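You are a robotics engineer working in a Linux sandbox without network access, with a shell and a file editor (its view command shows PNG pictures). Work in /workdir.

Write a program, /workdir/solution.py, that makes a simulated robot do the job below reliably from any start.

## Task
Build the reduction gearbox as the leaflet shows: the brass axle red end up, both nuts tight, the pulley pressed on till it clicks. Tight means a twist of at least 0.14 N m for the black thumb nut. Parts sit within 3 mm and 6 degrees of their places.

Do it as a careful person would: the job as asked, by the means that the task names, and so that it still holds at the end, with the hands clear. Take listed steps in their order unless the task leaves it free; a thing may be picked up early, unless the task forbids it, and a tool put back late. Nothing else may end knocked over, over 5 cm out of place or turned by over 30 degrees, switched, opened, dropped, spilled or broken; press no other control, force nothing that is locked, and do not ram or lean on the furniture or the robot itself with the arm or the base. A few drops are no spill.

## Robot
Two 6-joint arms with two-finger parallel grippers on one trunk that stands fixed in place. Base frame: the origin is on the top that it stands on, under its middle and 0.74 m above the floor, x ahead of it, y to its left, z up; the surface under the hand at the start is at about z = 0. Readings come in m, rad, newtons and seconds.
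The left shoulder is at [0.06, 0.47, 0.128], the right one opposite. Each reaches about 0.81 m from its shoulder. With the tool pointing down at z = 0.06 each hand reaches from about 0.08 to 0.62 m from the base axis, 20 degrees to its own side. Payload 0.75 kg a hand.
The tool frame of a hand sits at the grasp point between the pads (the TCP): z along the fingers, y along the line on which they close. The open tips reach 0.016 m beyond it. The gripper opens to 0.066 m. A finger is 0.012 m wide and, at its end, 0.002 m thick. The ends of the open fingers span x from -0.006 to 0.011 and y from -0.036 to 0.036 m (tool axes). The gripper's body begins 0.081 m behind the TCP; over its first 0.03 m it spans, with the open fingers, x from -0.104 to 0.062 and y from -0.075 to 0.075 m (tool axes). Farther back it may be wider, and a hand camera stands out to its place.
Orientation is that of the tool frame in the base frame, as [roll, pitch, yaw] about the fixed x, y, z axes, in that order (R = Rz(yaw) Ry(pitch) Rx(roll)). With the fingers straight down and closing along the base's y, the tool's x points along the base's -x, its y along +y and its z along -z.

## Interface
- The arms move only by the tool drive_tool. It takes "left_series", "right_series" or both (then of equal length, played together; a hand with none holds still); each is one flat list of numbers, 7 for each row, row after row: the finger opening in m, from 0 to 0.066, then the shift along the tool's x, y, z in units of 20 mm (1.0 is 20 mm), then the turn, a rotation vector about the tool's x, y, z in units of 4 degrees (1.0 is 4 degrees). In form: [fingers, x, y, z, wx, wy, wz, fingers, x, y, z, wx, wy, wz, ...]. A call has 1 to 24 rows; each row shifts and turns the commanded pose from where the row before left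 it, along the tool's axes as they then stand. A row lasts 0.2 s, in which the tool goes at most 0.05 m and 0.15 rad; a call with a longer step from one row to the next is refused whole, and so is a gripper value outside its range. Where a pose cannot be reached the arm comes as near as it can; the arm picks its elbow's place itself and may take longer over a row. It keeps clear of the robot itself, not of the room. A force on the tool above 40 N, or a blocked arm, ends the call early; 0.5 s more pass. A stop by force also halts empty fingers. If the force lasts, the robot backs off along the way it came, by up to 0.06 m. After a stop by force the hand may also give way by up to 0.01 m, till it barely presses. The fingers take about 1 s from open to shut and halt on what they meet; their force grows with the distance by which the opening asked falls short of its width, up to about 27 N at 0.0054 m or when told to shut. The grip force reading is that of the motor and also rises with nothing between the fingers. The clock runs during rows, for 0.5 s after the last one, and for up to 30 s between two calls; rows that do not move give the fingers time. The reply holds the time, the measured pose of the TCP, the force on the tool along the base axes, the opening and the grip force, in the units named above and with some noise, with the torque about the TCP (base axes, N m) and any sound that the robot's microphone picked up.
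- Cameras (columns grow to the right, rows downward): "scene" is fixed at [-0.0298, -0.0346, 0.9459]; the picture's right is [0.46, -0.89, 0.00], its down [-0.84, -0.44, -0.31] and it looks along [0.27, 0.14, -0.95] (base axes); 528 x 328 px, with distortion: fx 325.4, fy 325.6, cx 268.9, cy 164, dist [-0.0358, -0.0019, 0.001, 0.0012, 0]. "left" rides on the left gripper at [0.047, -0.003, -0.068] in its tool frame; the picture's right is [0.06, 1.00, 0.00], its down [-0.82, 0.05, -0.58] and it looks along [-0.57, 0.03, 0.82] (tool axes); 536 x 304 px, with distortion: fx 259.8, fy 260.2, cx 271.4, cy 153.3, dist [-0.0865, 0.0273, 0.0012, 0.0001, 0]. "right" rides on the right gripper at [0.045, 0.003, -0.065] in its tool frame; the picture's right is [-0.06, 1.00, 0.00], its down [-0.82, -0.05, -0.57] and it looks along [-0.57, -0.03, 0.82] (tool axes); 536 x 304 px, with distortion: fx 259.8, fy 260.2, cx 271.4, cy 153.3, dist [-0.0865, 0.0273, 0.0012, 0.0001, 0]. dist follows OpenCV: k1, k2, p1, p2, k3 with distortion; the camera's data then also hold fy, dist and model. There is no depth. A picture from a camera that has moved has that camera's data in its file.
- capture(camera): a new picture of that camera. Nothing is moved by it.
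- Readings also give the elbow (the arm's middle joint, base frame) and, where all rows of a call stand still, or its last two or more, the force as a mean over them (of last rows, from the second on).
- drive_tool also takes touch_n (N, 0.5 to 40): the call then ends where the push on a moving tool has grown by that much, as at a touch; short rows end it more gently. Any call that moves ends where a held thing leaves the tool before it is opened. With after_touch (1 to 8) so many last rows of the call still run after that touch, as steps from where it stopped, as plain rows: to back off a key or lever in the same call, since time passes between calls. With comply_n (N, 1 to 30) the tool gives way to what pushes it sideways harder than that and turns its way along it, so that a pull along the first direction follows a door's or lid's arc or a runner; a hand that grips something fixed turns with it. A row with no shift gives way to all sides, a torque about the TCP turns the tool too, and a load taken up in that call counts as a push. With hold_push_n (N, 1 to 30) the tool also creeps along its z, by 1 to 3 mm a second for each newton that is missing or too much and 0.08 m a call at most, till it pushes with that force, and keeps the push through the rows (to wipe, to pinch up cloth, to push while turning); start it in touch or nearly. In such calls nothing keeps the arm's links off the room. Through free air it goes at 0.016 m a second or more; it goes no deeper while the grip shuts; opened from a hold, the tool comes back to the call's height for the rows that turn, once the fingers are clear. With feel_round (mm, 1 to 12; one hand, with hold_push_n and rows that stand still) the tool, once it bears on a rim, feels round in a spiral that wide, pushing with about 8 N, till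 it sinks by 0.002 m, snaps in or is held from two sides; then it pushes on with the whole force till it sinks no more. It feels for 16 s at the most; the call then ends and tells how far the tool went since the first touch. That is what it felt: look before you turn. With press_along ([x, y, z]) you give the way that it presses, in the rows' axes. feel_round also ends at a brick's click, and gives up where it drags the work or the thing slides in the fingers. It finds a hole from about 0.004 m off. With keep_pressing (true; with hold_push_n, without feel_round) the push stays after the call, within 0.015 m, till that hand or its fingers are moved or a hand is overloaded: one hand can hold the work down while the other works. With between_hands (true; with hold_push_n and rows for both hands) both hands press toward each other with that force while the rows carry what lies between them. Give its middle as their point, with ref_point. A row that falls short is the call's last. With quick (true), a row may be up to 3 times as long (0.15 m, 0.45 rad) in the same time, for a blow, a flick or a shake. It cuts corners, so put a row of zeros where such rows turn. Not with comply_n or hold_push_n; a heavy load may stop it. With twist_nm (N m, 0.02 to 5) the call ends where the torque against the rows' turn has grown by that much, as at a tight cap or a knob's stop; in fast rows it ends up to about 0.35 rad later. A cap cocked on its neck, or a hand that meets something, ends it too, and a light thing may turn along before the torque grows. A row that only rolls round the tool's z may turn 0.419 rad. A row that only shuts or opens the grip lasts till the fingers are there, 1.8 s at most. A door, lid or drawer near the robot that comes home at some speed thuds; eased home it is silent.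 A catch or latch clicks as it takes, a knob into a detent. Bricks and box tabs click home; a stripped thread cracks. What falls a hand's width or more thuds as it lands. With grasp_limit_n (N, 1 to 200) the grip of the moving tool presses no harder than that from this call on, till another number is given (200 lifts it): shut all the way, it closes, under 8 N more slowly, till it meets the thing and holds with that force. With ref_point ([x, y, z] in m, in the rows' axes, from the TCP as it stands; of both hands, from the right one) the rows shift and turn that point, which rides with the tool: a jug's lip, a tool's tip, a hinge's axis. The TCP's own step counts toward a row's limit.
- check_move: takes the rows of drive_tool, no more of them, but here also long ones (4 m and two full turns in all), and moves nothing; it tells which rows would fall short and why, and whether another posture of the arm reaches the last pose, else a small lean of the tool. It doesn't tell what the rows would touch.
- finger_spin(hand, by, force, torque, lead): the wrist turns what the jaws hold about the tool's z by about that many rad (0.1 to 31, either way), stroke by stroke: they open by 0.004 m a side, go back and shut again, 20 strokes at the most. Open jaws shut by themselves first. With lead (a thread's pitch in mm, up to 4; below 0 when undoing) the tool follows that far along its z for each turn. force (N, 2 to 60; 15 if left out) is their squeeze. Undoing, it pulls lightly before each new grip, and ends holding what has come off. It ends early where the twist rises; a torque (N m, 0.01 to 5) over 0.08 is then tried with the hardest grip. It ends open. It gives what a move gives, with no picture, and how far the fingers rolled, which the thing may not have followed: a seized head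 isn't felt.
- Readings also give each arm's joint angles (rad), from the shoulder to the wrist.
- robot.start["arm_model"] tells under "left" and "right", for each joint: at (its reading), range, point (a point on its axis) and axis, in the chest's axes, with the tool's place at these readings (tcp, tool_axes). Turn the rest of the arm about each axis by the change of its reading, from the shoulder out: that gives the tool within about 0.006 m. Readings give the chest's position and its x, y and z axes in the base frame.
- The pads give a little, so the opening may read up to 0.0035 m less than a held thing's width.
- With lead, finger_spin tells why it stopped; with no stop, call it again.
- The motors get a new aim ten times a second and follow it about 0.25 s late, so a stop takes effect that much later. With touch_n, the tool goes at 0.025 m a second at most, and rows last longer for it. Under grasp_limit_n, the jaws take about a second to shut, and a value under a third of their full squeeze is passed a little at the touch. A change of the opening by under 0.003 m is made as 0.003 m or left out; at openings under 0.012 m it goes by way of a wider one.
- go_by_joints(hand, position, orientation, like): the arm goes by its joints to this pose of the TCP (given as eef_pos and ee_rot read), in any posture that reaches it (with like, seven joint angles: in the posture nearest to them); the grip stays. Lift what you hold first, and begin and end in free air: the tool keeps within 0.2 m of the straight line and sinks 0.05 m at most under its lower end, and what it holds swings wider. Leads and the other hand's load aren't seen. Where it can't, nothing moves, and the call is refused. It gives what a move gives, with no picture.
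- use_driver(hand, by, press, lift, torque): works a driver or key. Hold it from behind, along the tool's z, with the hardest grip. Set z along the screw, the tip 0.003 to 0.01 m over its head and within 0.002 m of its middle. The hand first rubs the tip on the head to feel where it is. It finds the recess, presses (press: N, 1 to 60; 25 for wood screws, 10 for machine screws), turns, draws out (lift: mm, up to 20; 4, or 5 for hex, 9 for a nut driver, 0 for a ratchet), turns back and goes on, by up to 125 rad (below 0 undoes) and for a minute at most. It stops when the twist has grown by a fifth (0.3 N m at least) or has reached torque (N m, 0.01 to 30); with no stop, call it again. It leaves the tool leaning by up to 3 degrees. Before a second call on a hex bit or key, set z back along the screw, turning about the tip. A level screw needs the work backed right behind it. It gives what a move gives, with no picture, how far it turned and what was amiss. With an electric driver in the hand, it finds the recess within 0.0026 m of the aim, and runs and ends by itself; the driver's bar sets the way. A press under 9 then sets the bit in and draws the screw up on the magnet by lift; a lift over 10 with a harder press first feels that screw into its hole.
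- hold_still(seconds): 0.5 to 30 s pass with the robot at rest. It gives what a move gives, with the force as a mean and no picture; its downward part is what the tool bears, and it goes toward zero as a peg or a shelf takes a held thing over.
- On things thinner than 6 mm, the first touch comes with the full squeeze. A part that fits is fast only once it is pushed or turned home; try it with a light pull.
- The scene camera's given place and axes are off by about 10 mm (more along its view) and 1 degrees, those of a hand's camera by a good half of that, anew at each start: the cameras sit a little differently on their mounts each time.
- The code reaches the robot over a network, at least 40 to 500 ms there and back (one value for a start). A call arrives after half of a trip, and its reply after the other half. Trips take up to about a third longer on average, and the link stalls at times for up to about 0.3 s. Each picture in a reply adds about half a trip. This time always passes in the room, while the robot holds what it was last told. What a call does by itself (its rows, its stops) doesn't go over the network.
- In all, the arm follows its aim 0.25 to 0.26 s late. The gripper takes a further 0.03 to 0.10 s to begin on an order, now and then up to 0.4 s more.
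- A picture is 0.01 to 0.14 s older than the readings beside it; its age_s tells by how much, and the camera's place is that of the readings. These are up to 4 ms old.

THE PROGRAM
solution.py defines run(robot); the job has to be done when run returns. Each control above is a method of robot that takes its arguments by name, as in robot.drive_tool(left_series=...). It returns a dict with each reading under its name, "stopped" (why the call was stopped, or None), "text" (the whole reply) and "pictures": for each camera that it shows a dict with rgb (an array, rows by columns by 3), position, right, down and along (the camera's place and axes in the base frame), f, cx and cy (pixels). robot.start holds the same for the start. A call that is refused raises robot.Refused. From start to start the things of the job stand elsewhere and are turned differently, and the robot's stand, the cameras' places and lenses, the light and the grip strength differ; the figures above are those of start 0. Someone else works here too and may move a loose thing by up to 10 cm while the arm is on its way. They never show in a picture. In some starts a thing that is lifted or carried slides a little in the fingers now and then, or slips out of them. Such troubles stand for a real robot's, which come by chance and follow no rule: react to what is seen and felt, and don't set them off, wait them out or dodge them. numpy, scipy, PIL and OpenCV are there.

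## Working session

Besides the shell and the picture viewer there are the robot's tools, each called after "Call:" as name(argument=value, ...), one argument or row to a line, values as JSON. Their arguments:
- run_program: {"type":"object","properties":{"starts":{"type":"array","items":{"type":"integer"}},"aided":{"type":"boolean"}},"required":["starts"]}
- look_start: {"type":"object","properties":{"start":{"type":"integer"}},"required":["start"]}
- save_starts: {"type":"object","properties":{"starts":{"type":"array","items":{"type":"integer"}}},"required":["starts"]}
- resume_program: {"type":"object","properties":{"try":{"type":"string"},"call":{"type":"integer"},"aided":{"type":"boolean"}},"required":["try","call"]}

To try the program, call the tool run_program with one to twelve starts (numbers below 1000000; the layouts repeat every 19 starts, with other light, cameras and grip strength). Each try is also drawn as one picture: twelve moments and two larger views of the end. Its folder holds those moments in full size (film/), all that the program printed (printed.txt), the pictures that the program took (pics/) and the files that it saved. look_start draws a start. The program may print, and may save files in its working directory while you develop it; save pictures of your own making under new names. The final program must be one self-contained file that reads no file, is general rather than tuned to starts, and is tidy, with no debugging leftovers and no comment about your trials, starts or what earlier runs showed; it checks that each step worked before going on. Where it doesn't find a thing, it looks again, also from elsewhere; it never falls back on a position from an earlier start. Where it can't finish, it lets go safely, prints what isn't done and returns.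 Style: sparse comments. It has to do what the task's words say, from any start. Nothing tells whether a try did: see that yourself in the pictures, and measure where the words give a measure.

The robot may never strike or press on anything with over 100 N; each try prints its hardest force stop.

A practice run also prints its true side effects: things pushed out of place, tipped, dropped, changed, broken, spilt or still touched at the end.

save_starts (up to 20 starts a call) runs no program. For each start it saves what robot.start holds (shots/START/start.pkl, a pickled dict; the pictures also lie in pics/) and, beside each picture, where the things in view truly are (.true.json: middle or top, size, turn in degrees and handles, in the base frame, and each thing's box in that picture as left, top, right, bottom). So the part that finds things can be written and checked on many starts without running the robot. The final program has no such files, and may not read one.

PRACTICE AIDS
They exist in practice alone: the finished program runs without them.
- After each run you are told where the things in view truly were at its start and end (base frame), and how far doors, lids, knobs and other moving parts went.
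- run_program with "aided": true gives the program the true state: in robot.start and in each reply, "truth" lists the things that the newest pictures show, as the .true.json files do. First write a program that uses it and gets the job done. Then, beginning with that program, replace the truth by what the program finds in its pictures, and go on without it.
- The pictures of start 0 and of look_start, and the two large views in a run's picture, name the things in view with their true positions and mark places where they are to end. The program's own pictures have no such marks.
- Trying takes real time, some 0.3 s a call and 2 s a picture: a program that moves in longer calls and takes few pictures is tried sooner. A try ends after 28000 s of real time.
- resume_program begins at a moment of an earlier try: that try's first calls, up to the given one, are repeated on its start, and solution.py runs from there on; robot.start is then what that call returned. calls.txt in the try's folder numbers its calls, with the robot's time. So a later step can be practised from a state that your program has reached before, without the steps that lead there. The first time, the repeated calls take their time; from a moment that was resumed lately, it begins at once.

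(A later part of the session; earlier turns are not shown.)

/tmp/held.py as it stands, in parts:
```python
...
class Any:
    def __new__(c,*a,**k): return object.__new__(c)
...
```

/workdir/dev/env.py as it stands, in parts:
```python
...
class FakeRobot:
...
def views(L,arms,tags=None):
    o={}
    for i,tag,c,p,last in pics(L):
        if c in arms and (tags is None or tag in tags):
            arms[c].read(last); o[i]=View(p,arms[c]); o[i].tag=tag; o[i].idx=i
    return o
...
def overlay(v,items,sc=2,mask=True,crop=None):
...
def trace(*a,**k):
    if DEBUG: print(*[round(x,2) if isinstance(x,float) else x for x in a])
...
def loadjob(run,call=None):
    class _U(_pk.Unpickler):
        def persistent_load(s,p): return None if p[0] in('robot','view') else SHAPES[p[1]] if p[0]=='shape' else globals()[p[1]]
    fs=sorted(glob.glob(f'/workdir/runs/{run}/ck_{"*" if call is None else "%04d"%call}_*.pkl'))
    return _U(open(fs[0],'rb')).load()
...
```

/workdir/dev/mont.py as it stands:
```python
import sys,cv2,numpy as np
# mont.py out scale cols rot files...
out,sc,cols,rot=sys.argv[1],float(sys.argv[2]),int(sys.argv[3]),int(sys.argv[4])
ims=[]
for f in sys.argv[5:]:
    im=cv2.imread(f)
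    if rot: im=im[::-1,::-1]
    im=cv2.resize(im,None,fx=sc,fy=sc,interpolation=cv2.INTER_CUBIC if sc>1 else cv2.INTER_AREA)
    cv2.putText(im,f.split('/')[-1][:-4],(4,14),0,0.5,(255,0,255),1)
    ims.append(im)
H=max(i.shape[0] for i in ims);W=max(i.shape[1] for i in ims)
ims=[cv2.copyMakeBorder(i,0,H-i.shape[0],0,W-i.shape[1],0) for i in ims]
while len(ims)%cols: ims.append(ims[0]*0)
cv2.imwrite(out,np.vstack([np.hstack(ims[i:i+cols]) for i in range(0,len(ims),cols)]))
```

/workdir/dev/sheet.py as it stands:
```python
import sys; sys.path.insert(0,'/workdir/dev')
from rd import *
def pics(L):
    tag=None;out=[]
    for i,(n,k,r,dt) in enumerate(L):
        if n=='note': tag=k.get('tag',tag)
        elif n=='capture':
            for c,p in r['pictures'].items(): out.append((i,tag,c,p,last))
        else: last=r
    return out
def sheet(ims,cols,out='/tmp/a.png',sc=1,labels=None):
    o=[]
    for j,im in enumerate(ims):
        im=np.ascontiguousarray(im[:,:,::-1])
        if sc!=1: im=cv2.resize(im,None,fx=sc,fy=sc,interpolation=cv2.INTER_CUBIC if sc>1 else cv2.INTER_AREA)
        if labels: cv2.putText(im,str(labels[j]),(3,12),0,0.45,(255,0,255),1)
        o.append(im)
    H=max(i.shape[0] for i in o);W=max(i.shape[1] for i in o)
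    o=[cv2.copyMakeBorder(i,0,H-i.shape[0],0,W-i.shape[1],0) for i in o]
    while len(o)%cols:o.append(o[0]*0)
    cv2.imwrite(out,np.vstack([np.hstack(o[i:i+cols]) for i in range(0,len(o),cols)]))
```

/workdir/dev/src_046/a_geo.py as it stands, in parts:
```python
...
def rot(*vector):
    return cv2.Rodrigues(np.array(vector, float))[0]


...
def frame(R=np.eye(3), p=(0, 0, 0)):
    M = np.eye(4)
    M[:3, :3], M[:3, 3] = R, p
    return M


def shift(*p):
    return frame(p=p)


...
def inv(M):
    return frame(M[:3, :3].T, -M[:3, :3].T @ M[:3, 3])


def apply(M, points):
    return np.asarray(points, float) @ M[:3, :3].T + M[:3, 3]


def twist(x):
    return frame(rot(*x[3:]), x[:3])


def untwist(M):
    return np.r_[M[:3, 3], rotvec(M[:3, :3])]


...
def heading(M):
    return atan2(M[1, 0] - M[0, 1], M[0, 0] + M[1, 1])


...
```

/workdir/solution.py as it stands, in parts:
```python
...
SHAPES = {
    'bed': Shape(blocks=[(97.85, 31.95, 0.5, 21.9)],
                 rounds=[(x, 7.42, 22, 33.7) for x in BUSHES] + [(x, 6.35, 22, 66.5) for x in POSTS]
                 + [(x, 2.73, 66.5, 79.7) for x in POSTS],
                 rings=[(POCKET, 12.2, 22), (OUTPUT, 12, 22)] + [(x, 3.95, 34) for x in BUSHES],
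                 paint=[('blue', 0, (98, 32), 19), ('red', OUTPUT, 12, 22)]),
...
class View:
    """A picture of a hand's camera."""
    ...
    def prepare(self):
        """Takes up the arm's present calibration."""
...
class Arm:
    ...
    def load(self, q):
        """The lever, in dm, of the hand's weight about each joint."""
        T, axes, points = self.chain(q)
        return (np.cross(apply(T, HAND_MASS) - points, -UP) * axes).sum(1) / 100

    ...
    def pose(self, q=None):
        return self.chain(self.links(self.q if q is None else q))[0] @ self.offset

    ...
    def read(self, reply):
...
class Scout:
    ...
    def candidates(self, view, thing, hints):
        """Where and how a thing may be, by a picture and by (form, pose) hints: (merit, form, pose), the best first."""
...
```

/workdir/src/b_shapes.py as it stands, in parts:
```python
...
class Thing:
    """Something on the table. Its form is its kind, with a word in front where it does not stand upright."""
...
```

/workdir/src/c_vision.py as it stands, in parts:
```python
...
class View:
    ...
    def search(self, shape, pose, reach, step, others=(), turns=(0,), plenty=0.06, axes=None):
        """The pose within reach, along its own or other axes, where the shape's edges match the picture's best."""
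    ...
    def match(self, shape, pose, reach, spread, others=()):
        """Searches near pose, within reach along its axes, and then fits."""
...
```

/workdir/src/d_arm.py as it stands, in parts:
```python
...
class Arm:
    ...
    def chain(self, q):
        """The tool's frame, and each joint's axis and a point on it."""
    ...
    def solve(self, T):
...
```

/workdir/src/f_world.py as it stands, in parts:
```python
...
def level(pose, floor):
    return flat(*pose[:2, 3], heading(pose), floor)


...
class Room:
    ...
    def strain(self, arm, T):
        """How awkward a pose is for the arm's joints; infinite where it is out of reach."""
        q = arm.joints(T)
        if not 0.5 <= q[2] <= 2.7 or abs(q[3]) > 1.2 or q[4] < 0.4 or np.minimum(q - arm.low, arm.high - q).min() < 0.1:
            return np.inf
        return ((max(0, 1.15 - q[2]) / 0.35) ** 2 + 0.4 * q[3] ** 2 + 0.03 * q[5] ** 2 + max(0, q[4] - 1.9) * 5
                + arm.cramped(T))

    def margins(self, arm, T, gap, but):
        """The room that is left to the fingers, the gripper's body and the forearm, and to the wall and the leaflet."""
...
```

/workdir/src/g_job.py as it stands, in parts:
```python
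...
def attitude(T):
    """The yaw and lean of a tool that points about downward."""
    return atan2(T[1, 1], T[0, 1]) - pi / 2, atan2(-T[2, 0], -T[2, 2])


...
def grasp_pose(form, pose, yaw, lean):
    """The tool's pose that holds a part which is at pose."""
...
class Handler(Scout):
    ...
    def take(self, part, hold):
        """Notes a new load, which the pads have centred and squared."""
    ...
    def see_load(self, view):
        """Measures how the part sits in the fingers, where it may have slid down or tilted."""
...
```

```bash
cd /workdir && for s in 0 1 3 5 6 10; do echo "== $s"; n=$(grep DROP runs/048_start$s/trace.txt | tail -1 | sed -E 's/^\[([0-9]+)\].*/\1/'); awk -F'[][]' -v n=$n '$2>=n' runs/048_start$s/trace.txt | grep search | sed -E "s/np.float64//g; s/array//g; s/'lying (steel|brass) axle', //g; s/true None//; s/search (steel|brass) axle//; s/ +/ /g" | cut -c1-150 | head -7; done; ls runs/048_start3/film
```

```text
== 0
[317] [] 
[319] [] 
[321] [] 
[323] [] 
[325] [] 
[327] [] 
[329] [] 
== 1
[162] [((0.46), 'steel axle', ([226., 340., 4.]), -1.57)] 
[165] [] 
[169] [] 
[172] [] 
[174] [] 
[176] [((0.49), 'steel axle', ([231., 336., 4.]), -1.57)] 
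[178] [] 
== 3
[296] [] 
[299] [] 
[302] [] 
[304] [] 
[307] [] 
[309] [((0.48), 'steel axle', ([226., 329., 4.]), -1.57)] 
[312] [] 
== 5
[156] [] 
[160] [] 
[164] [((0.53), 'steel axle', ([227., 322., 4.]), -1.58)] 
[167] [] 
[171] [] 
[174] [] 
[176] [] 
== 6
[471] [] 
[474] [] 
[477] [] 
[479] [] 
[481] [] 
[483] [] 
[485] [((0.44), 'brass axle', ([227., 300., 4.]), -1.57)] 
== 10
[302] [] 
[304] [] 
[306] [] 
[308] [] 
[311] [] 
[314] [] 
[316] [] 
00_0s.png
01_23s.png
02_52s.png
03_98s.png
04_134s.png
05_169s.png
06_225s.png
07_278s.png
08_347s.png
09_434s.png
10_575s.png
11_702s.png
```

```bash
cd /workdir && python3 dev/mont.py /tmp/m.png 0.62 3 0 runs/048_start0/v0317.jpg runs/048_start1/v0162.jpg runs/048_start3/v0296.jpg runs/048_start5/v0156.jpg runs/048_start6/v0471.jpg runs/048_start10/v0302.jpg runs/048_start0/v0319.jpg runs/048_start1/v0169.jpg runs/048_start3/v0299.jpg runs/048_start5/v0160.jpg runs/048_start6/v0474.jpg runs/048_start10/v0304.jpg
```

```text
(no output)
```

View /tmp/m.png

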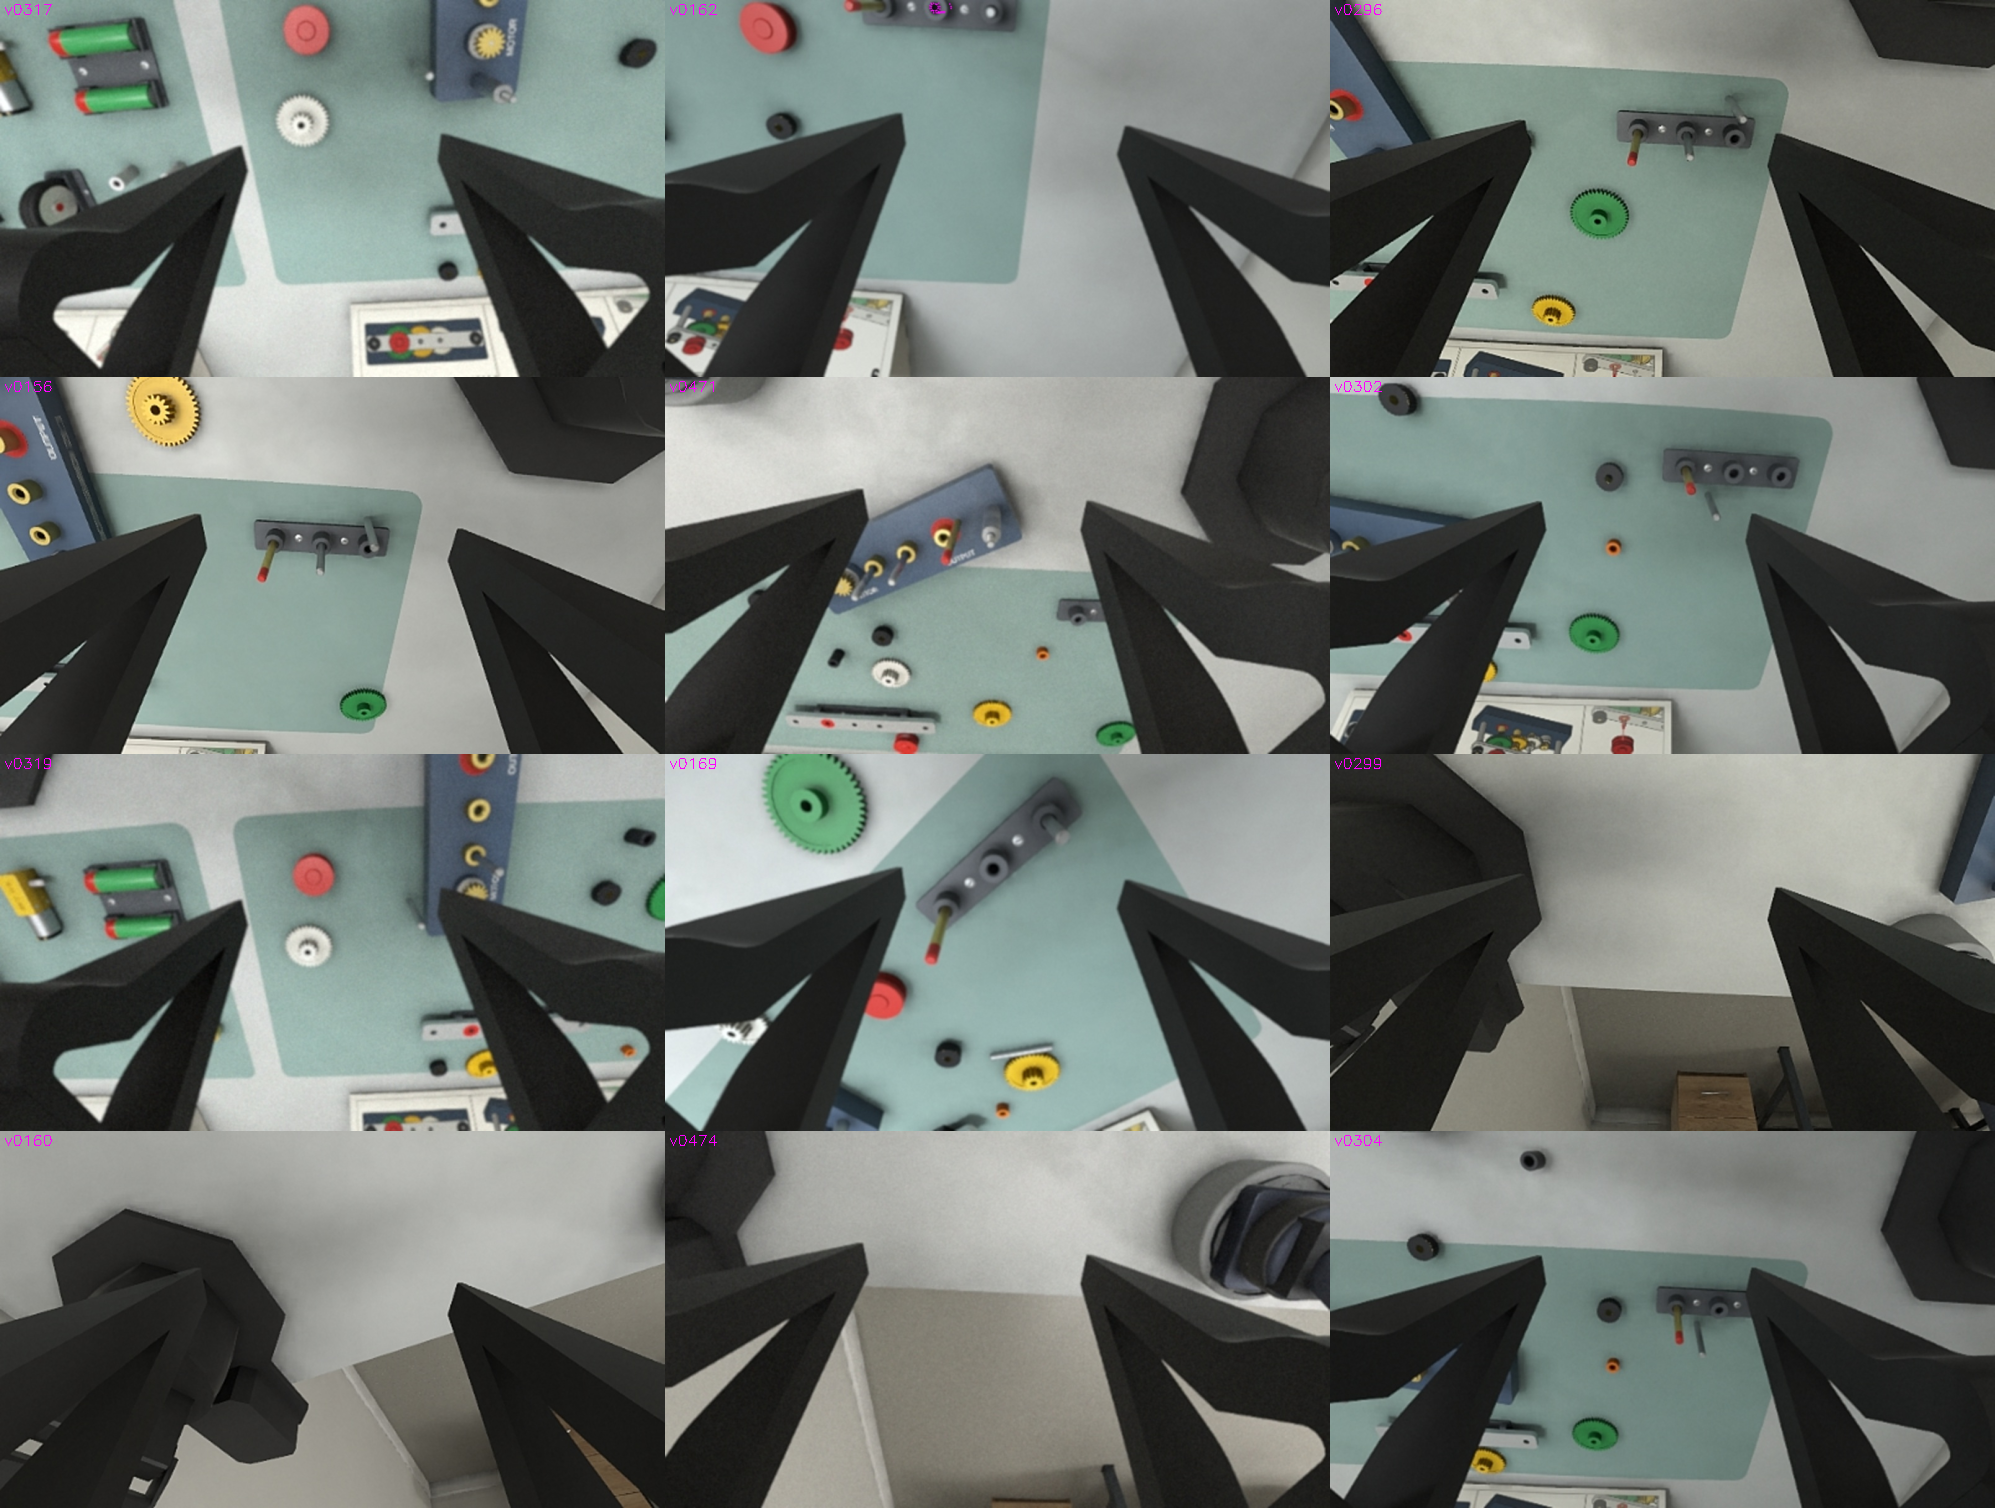

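```bash
cd /workdir && grep -h -B12 "left the tool" runs/04[346]_start*/trace.txt runs/04[34]_start*/printed.txt 2>/dev/null | grep -E "=== plan" | sed -E "s/.*kind='([a-z ]+)', x=([-0-9.]+).*/\1 \2/" | sort | uniq -c; for f in runs/0[0-4]*_start*/printed.txt runs/046*/trace.txt; do awk '/=== plan/{p=$0} /TROUBLE the part slipped/{print p}' $f; done | sed -E "s/.*kind='([a-z ]+)', x=([-0-9.]+).*/\1 \2/" | cut -c1-30| sort | uniq -c
cat >> dev/env.py <<'EOF'
def restore_views(job,run):
    job.views=[]
    for d in _pk.load(open(f'/workdir/runs/{run}/views.pkl','rb')):
        v=View.__new__(View); v.__dict__.update(d); v.rgb=cv2.imdecode(d['png'],1); v.arm=[a for a in job.arms if a.side==d['side']][0]; v.prepare(); job.views.append(v)
def after(run,call,count=999):
    """job at the last checkpoint up to call, and the views after it"""
    c=max(n for n in (int(os.path.basename(f)[3:7]) for f in glob.glob(f'/workdir/runs/{run}/ck_*.pkl')) if n<=call)
    job=loadjob(run,c); restore_views(job,run); L=load(run+'/'); arms={a.side:a for a in job.arms}; V={}
    off=int(open(f'/workdir/runs/{run}/solution.py').read().rsplit('RESUME=(',1)[1].split(',')[1].split(')')[0]) if "\nRESUME=(" in open(f'/workdir/runs/{run}/solution.py').read() else 0
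    for i,tag,cam,p,last in pics(L):
        if cam in arms and i+off>c and len(V)<count: arms[cam].read(last); V[i+off]=View(p,arms[cam])
    for a in job.arms: a.robot=FakeRobot(None)
    return job,V
EOF
cat > /tmp/t5.py <<'EOF'
exec(open('/workdir/dev/env.py').read())
import time
SHAPES['steel axle'].paint=[('odd',0,3.5,z) for z in (14,32,49)]
SHAPES['brass axle'].paint=[('odd',0,3.5,z) for z in (16,40)]+[('red',0,3.5,61)]
for run,call in (('048_start0',315),('048_start3',294),('048_start5',154),('048_start6',469),('048_start10',300),('048_start1',160)):
    job,V=after(run,call,7)
    thing=[t for t in job.room.things if t.lost][0]; thing.shape=SHAPES[thing.form]
    print('==',run,thing.form,thing.pose[:3,3])
    for i,v in V.items():
        t=time.time(); c=job.candidates(v,thing,[])
        print(i,[(round(float(m),2),f[0],p[:3,3].round().tolist()) for m,f,p in c],round(time.time()-t,1))
EOF
python3 /tmp/t5.py
```

```text
      1 bridge plate 0
      1 green gear 42.2
      1 motor -55.0
      1 short collar 7.4
      2 steel axle -25.0
      4 steel axle 7.4
      1 brass axle 42.2
      2 bridge plate 0
      1 green gear 42.2
      1 motor -55.0
      1 short collar 7.4
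      6 steel axle -25.0
      4 steel axle 7.4
      2 thumb nut -84.0
      5 thumb nut 84.0
      1 white gear -25.0
      1 yellow gear 7.4
== 048_start0 steel axle [ 272.65 -174.49    0.  ]
317 [(0.42, 's', [301.0, -186.0, 0.0])] 2.2
319 [(0.42, 's', [230.0, -181.0, 0.0])] 2.2
321 [(0.47, 's', [317.0, -189.0, 0.0]), (0.44, 's', [284.0, -364.0, 0.0])] 2.1
323 [] 2.1
325 [] 2.1
327 [(0.46, 's', [163.0, -511.0, 0.0])] 2.1
329 [(0.63, 's', [216.0, -335.0, 0.0]), (0.43, 's', [215.0, -458.0, 0.0])] 2.1
== 048_start3 steel axle [178.63 263.03   0.  ]
296 [] 2.1
299 [] 2.1
302 [] 2.2
304 [] 2.2
307 [] 2.1
309 [(0.7, 's', [199.0, 323.0, 0.0]), (0.52, 's', [157.0, 520.0, 0.0]), (0.49, 's', [198.0, 330.0, 0.0])] 2.1
312 [(0.49, 's', [199.0, 318.0, 0.0])] 2.1
== 048_start5 steel axle [162.86 289.19   0.  ]
156 [] 2.2
160 [] 2.1
164 [(0.59, 's', [213.0, 323.0, 0.0])] 2.1
167 [] 1.6
171 [(0.47, 's', [212.0, 327.0, 0.0])] 2.1
174 [] 2.2
176 [(0.73, 's', [212.0, 324.0, 0.0]), (0.68, 's', [212.0, 328.0, 0.0])] 2.2
== 048_start6 brass axle [ 73.13 203.02   0.  ]
471 [] 0.9
474 [] 0.0
477 [(0.48, 'b', [134.0, 184.0, 22.0])] 1.1
479 [] 0.7
481 [] 0.9
483 [] 0.0
485 [] 0.0
== 048_start10 steel axle [168.2  174.72   0.  ]
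302 [(0.78, 's', [205.0, 221.0, 0.0])] 2.1
304 [(0.62, 's', [199.0, 219.0, 0.0]), (0.49, 's', [198.0, 219.0, 0.0])] 2.1
306 [] 2.1
308 [] 2.1
311 [(0.68, 's', [205.0, 222.0, 0.0])] 2.1
314 [(0.55, 's', [159.0, 521.0, 0.0])] 2.1
316 [] 2.0
== 048_start1 steel axle [264.99 380.56   0.  ]
162 [] 2.1
165 [] 2.1
169 [] 2.2
172 [] 2.2
174 [] 2.1
176 [] 2.2
178 [] 2.1
```

```bash
cd /workdir && cat > /tmp/t6.py <<'EOF'
exec(open('/workdir/dev/env.py').read())
L=load('048_start5/')
for i in range(249,256):
    e=L[i];r=e[2]
    if 'left_eef_pos' in r: print(i,e[0],np.array(r['left_eef_pos'])*1000,np.degrees(r['left_ee_rot']).round(),np.array(r['left_joint angles']),'elbow',np.array(r['left_elbow'])*1000,(r['stopped'] or '')[:60])
job=loadjob('048_start5',253);arm=job.arms[1];print(job.room.wall)
last=[L[i][2] for i in range(253) if 'left_eef_pos' in L[i][2]][-1]
arm.read(last);T=arm.chain(arm.q)[0]
for i,r in enumerate(np.reshape(L[253][1]['left_series'],(-1,7))):
    T=T@twist(np.r_[r[1:4]*20,r[4:]*radians(4)]);q=arm.solve(T)
    if i>14: print(i+1,T[:3,3],np.degrees(attitude(T)),q,arm.chain(q)[2][2])
L=load('048_start16/')
for i in range(231,236):
    e=L[i];r=e[2]
    if 'left_eef_pos' in r: print(i,e[0],np.array(r['left_eef_pos'])*1000,np.degrees(r['left_ee_rot']).round(),np.array(r['left_joint angles']),[l[:200] for l in r['text'].split('\n') if 'reach' in l])
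EOF
python3 /tmp/t6.py; awk -F'[][]' '$2>=245 && $2<=253' runs/048_start5/trace.txt | cut -c1-200;  awk -F'[][]' '$2>=225 && $2<=236' runs/048_start16/trace.txt | cut -c1-200; awk -F'[][]' '$2>=190 && $2<=238' runs/048_start9/trace.txt | cut -c1-170 | grep -v "bed 0"
```

```text
253 drive_tool [191.3 411.4 187.3] [ 167.   12. -152.] [ 0.79 -0.66  0.    2.31 -0.26  1.64  1.3 ] elbow [-35.9 567.  402.1] stopped in row 19 (left hand): the arm was blocked (upper ar
254 drive_tool [191.1 411.1 187.2] [ 168.   12. -152.] [ 0.79 -0.66  0.    2.31 -0.26  1.64  1.3 ] elbow [-35.9 567.  402.1] 
255 drive_tool [191.6 410.6 187.3] [ 168.   12. -152.] [ 0.79 -0.66  0.    2.31 -0.26  1.64  1.3 ] elbow [-35.9 567.  402.1] 
657.8477843419678
16 [201.42 409.37 188.11] [35.   12.79] [-0.74 -0.63  2.28  0.26  1.62 -1.34] [-33.63 556.41 406.08]
17 [190.03 412.43 186.29] [28.78 12.2 ] [-0.79 -0.66  2.31  0.26  1.64 -1.27] [-36.45 568.15 401.19]
18 [179.4  416.3  184.16] [22.52 11.46] [-0.84 -0.7   2.34  0.27  1.66 -1.21] [-38.22 580.22 395.91]
19 [170.2  417.97 182.6 ] [17.35 10.5 ] [-0.89 -0.73  2.36  0.27  1.68 -1.16] [-36.97 590.4  391.97]
20 [161.54 420.31 180.92] [12.14  9.45] [-0.94 -0.75  2.38  0.27  1.7  -1.12] [-34.88 600.63 387.84]
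21 [153.44 423.27 179.11] [6.88 8.32] [-0.99 -0.78  2.4   0.27  1.73 -1.08] [-31.95 610.85 383.53]
22 [142.47 424.3  177.03] [-0.02  6.28] [-1.07 -0.8   2.42  0.26  1.75 -1.03] [-24.   622.67 379.45]
23 [132.26 426.56 174.95] [-7.    4.15] [-1.14 -0.83  2.44  0.25  1.78 -0.99] [-14.73 633.99 375.23]
24 [122.94 429.93 172.86] [-14.06   1.93] [-1.22 -0.85  2.46  0.23  1.81 -0.94] [ -4.16 644.66 370.86]
231 drive_tool [189.8  17.4  57.9] [-179.   17. -129.] [ 1.39  0.6   0.    1.29 -0.23  1.44  2.32] []
232 drive_tool [189.7  16.  131. ] [-179.   16. -129.] [ 1.39  0.54  0.    1.13 -0.23  1.64  2.27] []
233 drive_tool [142.7 -18.1 126.7] [-178.   37. -126.] [ 1.56  1.    0.    0.41 -0.49  2.19  2.3 ] ['left hand out of reach, approached as far as the arm can: row 12 (row 12: joint 5 at its end (1 is at the shoulder); short by 0.008 m and 0.017 rad)']
234 drive_tool [142.6 -18.1 126.7] [-178.   37. -126.] [ 1.56  1.    0.    0.41 -0.49  2.19  2.3 ] []
235 drive_tool [142.9 -17.6 124.8] [-178.   37. -126.] [ 1.56  1.    0.    0.42 -0.5   2.19  2.3 ] ['left hand out of reach, approached as far as the arm can: row 1 (row 1: joint 5 at its end (1 is at the shoulder); short by 0.011 m and 0.0 rad)']
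[247] search steel axle [(np.float64(0.44), 'lying steel axle', array([-39., 472.,   0.]), 2.49), (np.float64(0.42), 'lying steel axle', array([-71., 499.,   0.]), 2.47)] true None
[252]   route 180 42191.03 0
[253] TROUBLE the left hand was stopped: stopped in row 19 (left hand): the arm was blocked (upper arm on something outside); the commanded pose is now the measured one ['the left upper arm leant on s
[226] held 4.60 0.37 0.50 moved [ 2.9 -0.7 -0.8] up [-14.6   0.1] est [197.6  27.2  13.5] true None
[227] set down [200.2  29.1   0.8] [-0.7 -0.6  3.8]
[231] === plan Step(kind='steel axle', x=-25.0, seat=22, low=22, mouth=34) lying steel axle 1.58 left lean 35.00 [-1.5  0.8  1.1  0.5  1.7 -2.4] True
[233] TROUBLE the left hand fell short of its aim 
[235] TROUBLE the left hand fell short of its aim 
[190] === plan Step(kind='steel axle', x=-25.0, seat=22, low=22, mouth=34) lying steel axle 1.32 left lean 35.00 [-1.   0.7  1.4 -0.7  0.9  1.5] True
[194] sees lying steel axle 0.77 1.00 [ 2. -0.  0.  0.  0. -1.] in tool [  1.7  -0.3 159.7] true None
[196] settled 0 [-0.1  0.4 -1.1] [-0.5 -0.3 -0.5]
[197] sees lying steel axle 0.80 1.00 [-2. -1.  0.  0.  0.  1.] in tool [ 5.4  1.2 38.5] true None
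[198] settled 0 [-0.5 -0.5 -0.3] [ 0.   0.9 -0.4]
[199] sees lying steel axle 0.77 1.00 [-1. -0.  0.  0.  0.  1.] in tool [ 0.9  0.3 28.9] true None
[203] settled 3 [-0.4  0.1  1.5] [0.1 0.8 1.4]
[204] sees lying steel axle 0.78 1.00 [0. 0. 0. 0. 0. 0.] in tool [-0.9 -0.1 26.1] true None
[205] shut 4.80 29.30 [ 0.6 -0.5  1.8]
[207] held 4.80 0.76 0.56 moved [6.9 0.  4.1] up [42.6 -0.2] est [250.4 -77.9  25.6] true None
[210] === deliver 0.30 22 [-0.8  0.4  1.8 -0.8  1.3 -0.9]
[214] held 4.80 0.81 0.57 moved [-0.2 -0.  -0.2] up [42.7 -0.1] est [188.  100.5  99.7] true None
[216] held 4.80 0.78 0.57 moved [-0.1 -0.  -0.2] up [42.8 -0.1] est [188.6  99.   50.1] true None
[218] held 4.80 0.78 0.57 moved [-0.1  0.1 -0.1] up [42.9 -0.1] est [187.8 100.2  41.4] true None
[218] hover [0. 0.] [-0.4 -0.1  6.3]
[219]   bear 4 0 to 33 [ 1.   0.7 31. ] [-0.1  0.9  2.7] 
[220]   bear 4 0 to 28.49 [ 0.5 -0.2 31. ] [-0.2  0.   6.8] 
[221]   bear 5 1 to 28.49 [ 1.  -1.2 30.6] [ 0.1 -0.   9. ] 
[222]   bear 9 1.50 to 28.49 [ 0.9 -2.6 29.6] [-1.2 -0.1 11. ] 
[223]   bear 4 0 to 27.14 [ 1.  -2.5 29.6] [-1.3  1.  10.1] 
[224]   bear 5 1 to 27.14 [ 1.3 -3.4 29.1] [-1.3 -0.3  8.3] 
[225]   bear 7 1.50 to 27.14 [-2.2 -0.  19.2] [-0.2 -0.1  0.1] 
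[234] inspect steel axle 0.22 0.77 [ 0.1 -0.  -0.1] or 0.21 [ 0.3 -0.   2. ] true None
[236] inspect steel axle 0.14 0.77 [-0.6 -0.2 -1.4] or 0.08 [-0.2 -0.1  2.9] true None
[238] inspect steel axle 0.08 0.78 [ 0.1 -0.1 -0. ] or 0.09 [ 0.3 -0.3  2. ] true None
[238] TROUBLE the steel axle is not on its place 
```

```bash
cd /workdir && grep -h -A22 "lean .*True" runs/048_start*/trace.txt | grep -A1 -E "^\[[0-9]+\] shut" | grep held | cut -c1-100; cat > /tmp/t7.py <<'EOF'
exec(open('/workdir/dev/env.py').read())
import re
ims=[]
for s in (9,0,6,16,10):
    T=open(f'/workdir/runs/048_start{s}/trace.txt').read().split('\n')
    on=False
    for l in T:
        if '=== plan' in l: on=l.endswith('True')
        if on and '] held' in l:
            on=False; n=int(l[1:l.index(']')]); im=cv2.imread(f'/workdir/runs/048_start{s}/v{n:04d}.jpg')[90:400,470:620]
            im=cv2.resize(im,None,fx=1.3,fy=1.3); cv2.putText(im,f'{s}:{n}',(2,14),0,0.55,(255,0,255),1); ims.append(im)
ims=ims[:20]; ims+=[ims[0]*0]*(20-len(ims))
cv2.imwrite('/tmp/m.png',np.vstack([np.hstack(ims[:10]),np.hstack(ims[10:])]))
EOF
python3 /tmp/t7.py
```

```text
[208] held 4.70 0.73 0.59 moved [ 2.1  0.1 -1.2] up [47.1 -0.2] est [320.8 -26.   36.4] true None
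[305] held 4.70 0.70 0.54 moved [-3.8 -0.  -0.8] up [44.4  0.1] est [340.3  30.2  37.1] true None
[232] held 4.80 0.49 0.50 moved [0. 0. 0.] up [ 0.3 -0.5] est [127.  118.4  33.5] true None
[253] held 4.80 0.65 0.77 moved [0.3 0.3 0.8] up [-46.4  -0.4] est [145.7  43.8  35.2] true None
[270] held 4.60 0.83 0.59 moved [-2.9  0.7 -0.6] up [45.7 -1. ] est [214.8  39.2  37.2] true None
[343] held 4.30 0.76 0.63 moved [ 0.2  0.1 -0.3] up [47.9 -0.2] est [320.2  87.9  33.4] true None
[205] held 4.70 0.79 0.64 moved [ 2.   0.2 -1.2] up [47.1 -0.3] est [202.6 166.5  35. ] true None
[303] held 4.70 0.81 0.59 moved [-2.3 -0.1 -0.3] up [46.3  0. ] est [114.4   8.3  35.5] true None
[366] held 4.70 0.86 0.64 moved [ 1.7 -0.1 -1.7] up [47.9 -0.2] est [139.5 -73.   29.6] true None
[423] held 4.70 0.82 0.64 moved [ 2.1  0.3 -1.2] up [47.1 -0.5] est [207.2 162.5  34.9] true None
[207] held 4.80 0.76 0.56 moved [6.9 0.  4.1] up [42.6 -0.2] est [250.4 -77.9  25.6] true None
[361] held 4.40 0.73 0.54 moved [1.2 0.1 3.9] up [46.  -0.4] est [310.8  -9.4  31.4] true None
[482] held 4.80 0.68 0.66 moved [0.2 1.1 0.4] up [45.9  0.8] est [250.2 -92.7  35.6] true None
[582] held 4.80 0.80 0.59 moved [ 0.3  0.2 -0. ] up [47.3 -0.4] est [251.3 123.6  34.2] true None
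[682] held 4.40 0.87 0.74 moved [-0.2  0.2  0.8] up [-47.4  -0.2] est [159.2 463.   36. ] true None
[746] held 4.80 0.79 0.59 moved [0.4 0.3 0.1] up [47.1 -0.7] est [248.3 128.3  33.5] true None
[843] held 4.80 0.77 0.65 moved [ 1.8  0.1 -1.5] up [46.7 -0.2] est [283.6 114.5  34.7] true None
[904] held 4.80 0.73 0.68 moved [0.6 0.1 2.7] up [49.  -0.4] est [279.5 107.8  31.3] true None
[975] held 4.80 0.67 0.64 moved [ 0.6 -0.3  0.1] up [47.7  0. ] est [256.2  33.6  36.1] true None
```

View /tmp/m.png

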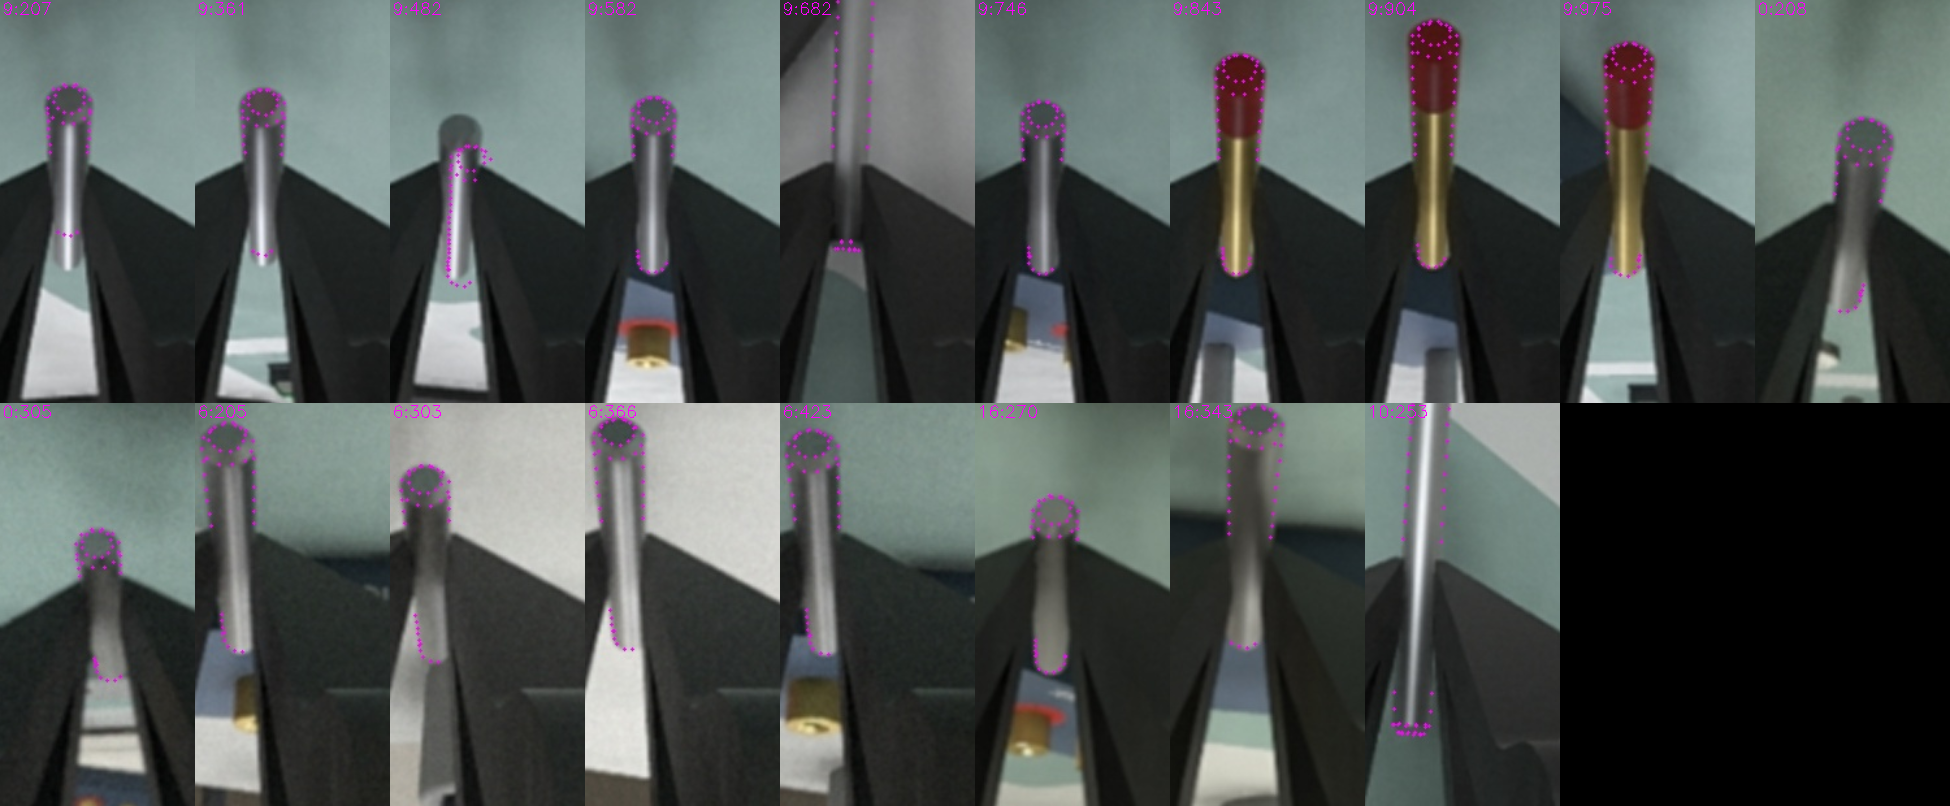

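```bash
cd /workdir && cat > /tmp/t8.py <<'EOF'
exec(open('/workdir/dev/env.py').read())
import re
ims=[]
for s in (9,0,6,16,10):
    run=f'048_start{s}'; T=open(f'/workdir/runs/{run}/trace.txt').read().split('\n')
    job,V=after(run,200 if s==16 else 140); job=loadjob(run); L=load(run+'/'); V=views(L,{a.side:a for a in job.arms})
    on=False
    for l in T:
        if '=== plan' in l: on=l.endswith('True'); lean=float(l.split('lean ')[1].split()[0]); kind='brass axle' if 'brass' in l else 'steel axle'
        if '] sees' in l: n0=int(l[1:l.index(']')]); p=np.array(l.split('in tool [')[1].split(']')[0].split(),float)
        if 'TROUBLE' in l: on=False
        if on and '] held' in l:
            on=False; n=int(l[1:l.index(']')]); v0,v=V[n0],V[n]
            P=frame(rot(0,0,attitude(v0.tool)[0]+pi*(lean>0)),apply(v0.tool,p))
            hold=inv(v0.tool)@P@SHAPES['lying '+kind].rest
            job.arm=v.arm; job.arm.gap=4.6; part=Thing(kind,P); job.take(part,hold); h0=job.hold
            pose=v.search(part.shape,v.tool@job.hold,(0,0,8),0.5)
            job.take(part,inv(v.tool)@pose); h1=job.hold
            s1=v.match(part.shape,v.tool@h1,(1,1,0),job.hold_spread).support
            job.see_load(v); h2=job.hold
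            print(s,n,'along',(inv(h0)@h1)[2,3].round(1),'support',round(s1,2),round(job.hold_support,2),'then',untwist(inv(h1)@h2)*[1,1,1,57,57,0])
            im=overlay(v,[(part.shape,v.tool@h2,[])],2,False)[90:400,470:620,::-1]
            im=cv2.resize(im,None,fx=1.3,fy=1.3); cv2.putText(im,f'{s}:{n}',(2,14),0,0.55,(255,0,255),1); ims.append(im)
ims=ims[:20]; ims+=[ims[0]*0]*(20-len(ims))
cv2.imwrite('/tmp/m.png',np.vstack([np.hstack(ims[:10]),np.hstack(ims[10:])]))
EOF
python3 /tmp/t8.py
```

```text
9 207 along 4.0 support 0.79 0.79 then [-0.36 -0.24  0.02 -0.4   0.4   0.  ]
9 361 along 4.5 support 0.83 0.83 then [-0.21 -0.32  0.02 -0.64 -0.05  0.  ]
9 482 along 6.0 support 0.64 0.64 then [ 0.07  0.2   0.09  0.33 -0.13 -0.  ]
9 582 along 2.0 support 0.79 0.79 then [-0.45 -0.18 -0.07 -0.39  0.34  0.  ]
9 682 along 0.0 support 0.87 0.87 then [ 0.77  0.2  -0.22  0.17  0.74 -0.  ]
9 746 along 2.0 support 0.8 0.8 then [-0.24 -0.34 -0.01 -0.66  0.17  0.  ]
9 843 along 3.5 support 0.77 0.77 then [-0.54 -0.04 -0.02 -0.13  0.51  0.  ]
9 904 along 7.0 support 0.79 0.79 then [-0.33 -0.04  0.03 -0.25  0.41  0.  ]
9 975 along 2.5 support 0.69 0.69 then [-0.35  0.24  0.02  0.    0.41  0.  ]
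0 208 along 3.5 support 0.75 0.75 then [-0.15 -0.03  0.07 -0.22  0.05  0.  ]
0 305 along -8.0 support 0.71 0.71 then [-0.82  0.13 -0.09  0.02  0.95 -0.  ]
6 205 along 2.5 support 0.78 0.78 then [-0.04 -0.14  0.16 -0.28 -0.07 -0.  ]
6 303 along -3.5 support 0.82 0.82 then [-0.73  0.12  0.03 -0.04  0.69  0.  ]
6 366 along 3.5 support 0.87 0.87 then [-0.87  0.11 -0.08 -0.15  1.12  0.  ]
6 423 along 3.0 support 0.82 0.82 then [-0.07 -0.22  0.11 -0.36 -0.14  0.  ]
16 270 along -6.5 support 0.82 0.82 then [-0.51 -0.66  0.1  -0.9   0.37  0.  ]
16 343 along 1.0 support 0.75 0.75 then [-0.48 -0.09  0.09 -0.23  0.53 -0.  ]
10 253 along -0.5 support 0.66 0.66 then [ 0.59  0.25 -0.23  0.2  -1.16 -0.  ]
```

```bash
cd /workdir && cat > /tmp/t9.py <<'EOF'
exec(open('/workdir/dev/env.py').read())
for s in (9,0,6,16,10):
    run=f'048_start{s}'; T=open(f'/workdir/runs/{run}/trace.txt').read().split('\n')
    job=loadjob(run); L=load(run+'/'); V=views(L,{a.side:a for a in job.arms})
    on=False
    for l in T:
        if '=== plan' in l: on=l.endswith('True'); lean=float(l.split('lean ')[1].split()[0]); kind='brass axle' if 'brass' in l else 'steel axle'; seq=[]
        if '] sees' in l: n0=int(l[1:l.index(']')]); p=np.array(l.split('in tool [')[1].split(']')[0].split(),float); seq.append((n0,p))
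        if 'TROUBLE' in l: on=False
        if on and '] held' in l:
            on=False; n=int(l[1:l.index(']')]); v0,v=V[n0],V[n]; sh=SHAPES['lying '+kind]
            P=frame(rot(0,0,attitude(v0.tool)[0]+pi*(lean>0)),apply(v0.tool,p))
            hold=inv(v0.tool)@P@sh.rest
            job.arm=v.arm; job.arm.gap=4.6; part=Thing(kind,P); job.take(part,hold); h0=job.hold
            pose=v.search(part.shape,v.tool@job.hold,(0,0,12),0.5)
            true=P@shift((inv(h0)@inv(v.tool)@pose)[2,3],0,0)
            out=[]
            for m,q in seq:
                Q=level(frame(P[:3,:3],apply(V[m].tool,q)),0)
                R=V[m].search(sh,Q,(10,0,0),0.5)
                out.append(f'{(inv(true)@Q)[0,3]:5.1f}>{(inv(true)@R)[0,3]:5.1f}')
            print(s,n,' | '.join(out))
EOF
python3 /tmp/t9.py
```

```text
9 207  -0.9>  1.6 |  -3.0>  2.5 |  -4.0>  2.0 |  -4.0>  2.5
9 361   0.6>  1.1 |  -3.5> -7.0 |  -4.4>  1.1 |  -4.5>  1.5
9 482  -3.9> -0.9 |  -2.9>  1.1 |  -5.0>  1.5 |  -6.0>-10.0
9 582  -2.9>  0.6 |  -2.9>  2.6 |  -1.9>  2.1 |  -2.0> -0.5
9 682   0.0>  1.0 |   1.0>  4.5 |   1.0>  0.0 |  -0.0> -0.0
9 746  -3.0>  1.0 |  -3.0>  2.0 |  -2.0>  2.5 |  -2.0>  2.5
9 843  -0.5>  0.5 |  -0.5>  0.5 |  -1.5> -0.0 |  -3.5>  0.5
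9 904  -2.0>  0.0 |  -4.0>  0.0 |  -7.0>  0.5 |  -7.0>  0.0
9 975  -1.4> -0.4 |  -1.5> -1.0 |  -2.4> -1.4 |  -2.5> -0.5
0 208  -1.5>  2.0 |  -3.4>  2.1 |  -4.4>  2.1 |  -3.5>  0.0
0 305   5.0> -2.0 |   2.9> -4.1 |   6.0>  1.0 |   8.0> -0.0
6 205  -0.5>  1.5 |  -2.5>  0.5 |  -2.5>  0.5 |  -2.5>  0.0
6 303   4.5>  1.5 |   3.4>  2.4 |   3.5> -0.5 |   3.5> -2.5
6 366   0.5>  1.5 |  -0.5> -5.5 |  -3.5> -0.0 |  -3.5>  0.0
6 423  -1.0>  1.5 |  -2.0>  1.5 |  -3.0> -0.0 |  -3.0> -0.0
16 270   1.5>  3.5 |   5.5>  0.5 |   6.5> -0.0 |   6.5> -0.0
16 343  -3.0>  0.0 |   0.1>  0.6 |   0.1> -9.9 |  -1.0>-11.0
10 253  -0.5>  2.0 |   0.5> -0.5 |   0.5> -1.0 |   0.5> -0.0
```

```bash
cd /workdir && awk -F'[][]' '$2>=347 && $2<=364' runs/048_start16/trace.txt | sed -E "s/np.float64//g; s/array//g" | cut -c1-200; cat > /tmp/t10.py <<'EOF'
exec(open('/workdir/dev/env.py').read())
job,V=after('048_start16',362,1)
part=[t for t in job.room.things if t.lost][0]; print(part.form,part.pose[:3,3],heading(part.pose), (inv(job.bed.pose)@part.pose)[:3,3],heading(inv(job.bed.pose)@part.pose))
arm=job.arms[1]
for lean in (0,15,-15,32,-32):
  for yaw in (0,pi):
    for along in (13,-28):
        T=grasp_pose(part.form,part.pose@shift(along,0,0),heading(part.pose)+yaw,radians(lean))
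        print(lean,round(yaw),along,round(job.room.strain(arm,T),1),job.room.margins(arm,shift(0,0,3.5)@T,14,[part]).round())
EOF
python3 /tmp/t10.py; python3 dev/mont.py /tmp/m.png 0.6 2 0 runs/048_start16/v0362.jpg runs/048_start16/v0359.jpg
```

```text
[347] DROP steel axle bed [260.7 158.8 106.1] 
[354] search steel axle [] true None
[356] search steel axle [] true None
[358] search steel axle [((0.75), 'lying steel axle', ([248., 183.,  22.]), 1.89)] true None
[360] search steel axle [((0.75), 'lying steel axle', ([248., 183.,  22.]), 1.89), ((0.74), 'lying steel axle', ([248., 183.,  22.]), 1.89)] true None
[362] search steel axle [((0.76), 'lying steel axle', ([248., 183.,  22.]), 1.89), ((0.74), 'lying steel axle', ([249., 182.,  22.]), 1.9)] true None
[362] TROUBLE the steel axle is out of reach 
lying steel axle [248.49 182.61  22.  ] 1.8936822384138476 [-37.53 -21.84  22.16] -2.9169174433098717
0 0 13 0.3 [ -7.  20.   4.  94. 261.]
0 0 -28 0.3 [-14.  30.   4. 122. 248.]
0 3 13 0.0 [ -5.  17.   4.  97. 261.]
0 3 -28 0.0 [-14.  15.   4. 125. 248.]
15 0 13 inf [ -3.  13.   4. 134. 253.]
15 0 -28 inf [-10.  13.   4. 161. 240.]
15 3 13 0.0 [ -9.  25.   4.  61. 269.]
15 3 -28 0.0 [-14.   4.   4.  90. 256.]
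-15 0 13 0.2 [ -9.  30.   4.  59. 268.]
-15 0 -28 0.2 [-13.  22.   4.  88. 255.]
-15 3 13 0.0 [ -3.  12.   4. 137. 245.]
-15 3 -28 0.0 [ -7.  15.   4. 164. 232.]
32 0 13 inf [-15.  14.   4. 181. 241.]
32 0 -28 inf [ -2.  -7.   4. 206. 228.]
32 3 13 inf [ -8.  29.   4.  37. 271.]
32 3 -28 inf [ -4.   2.   4.  64. 258.]
-32 0 13 inf [ -8.  27.   4.  37. 270.]
-32 0 -28 inf [ -7.  11.   4.  64. 257.]
-32 3 13 0.0 [-15. -16.   4. 184. 224.]
-32 3 -28 0.0 [ -2.  -6.   4. 209. 211.][ WARN:0@0.013] global loadsave.cpp:275 findDecoder imread_('runs/048_start16/v0359.jpg'): can't open/read file: check file path/integrity
Traceback (most recent call last):
  File "/workdir/dev/mont.py", line 8, in <module>
    im=cv2.resize(im,None,fx=sc,fy=sc,interpolation=cv2.INTER_CUBIC if sc>1 else cv2.INTER_AREA)
cv2.error: OpenCV(4.12.0) /io/opencv/modules/imgproc/src/resize.cpp:4208: error: (-215:Assertion failed) !ssize.empty() in function 'resize'
```

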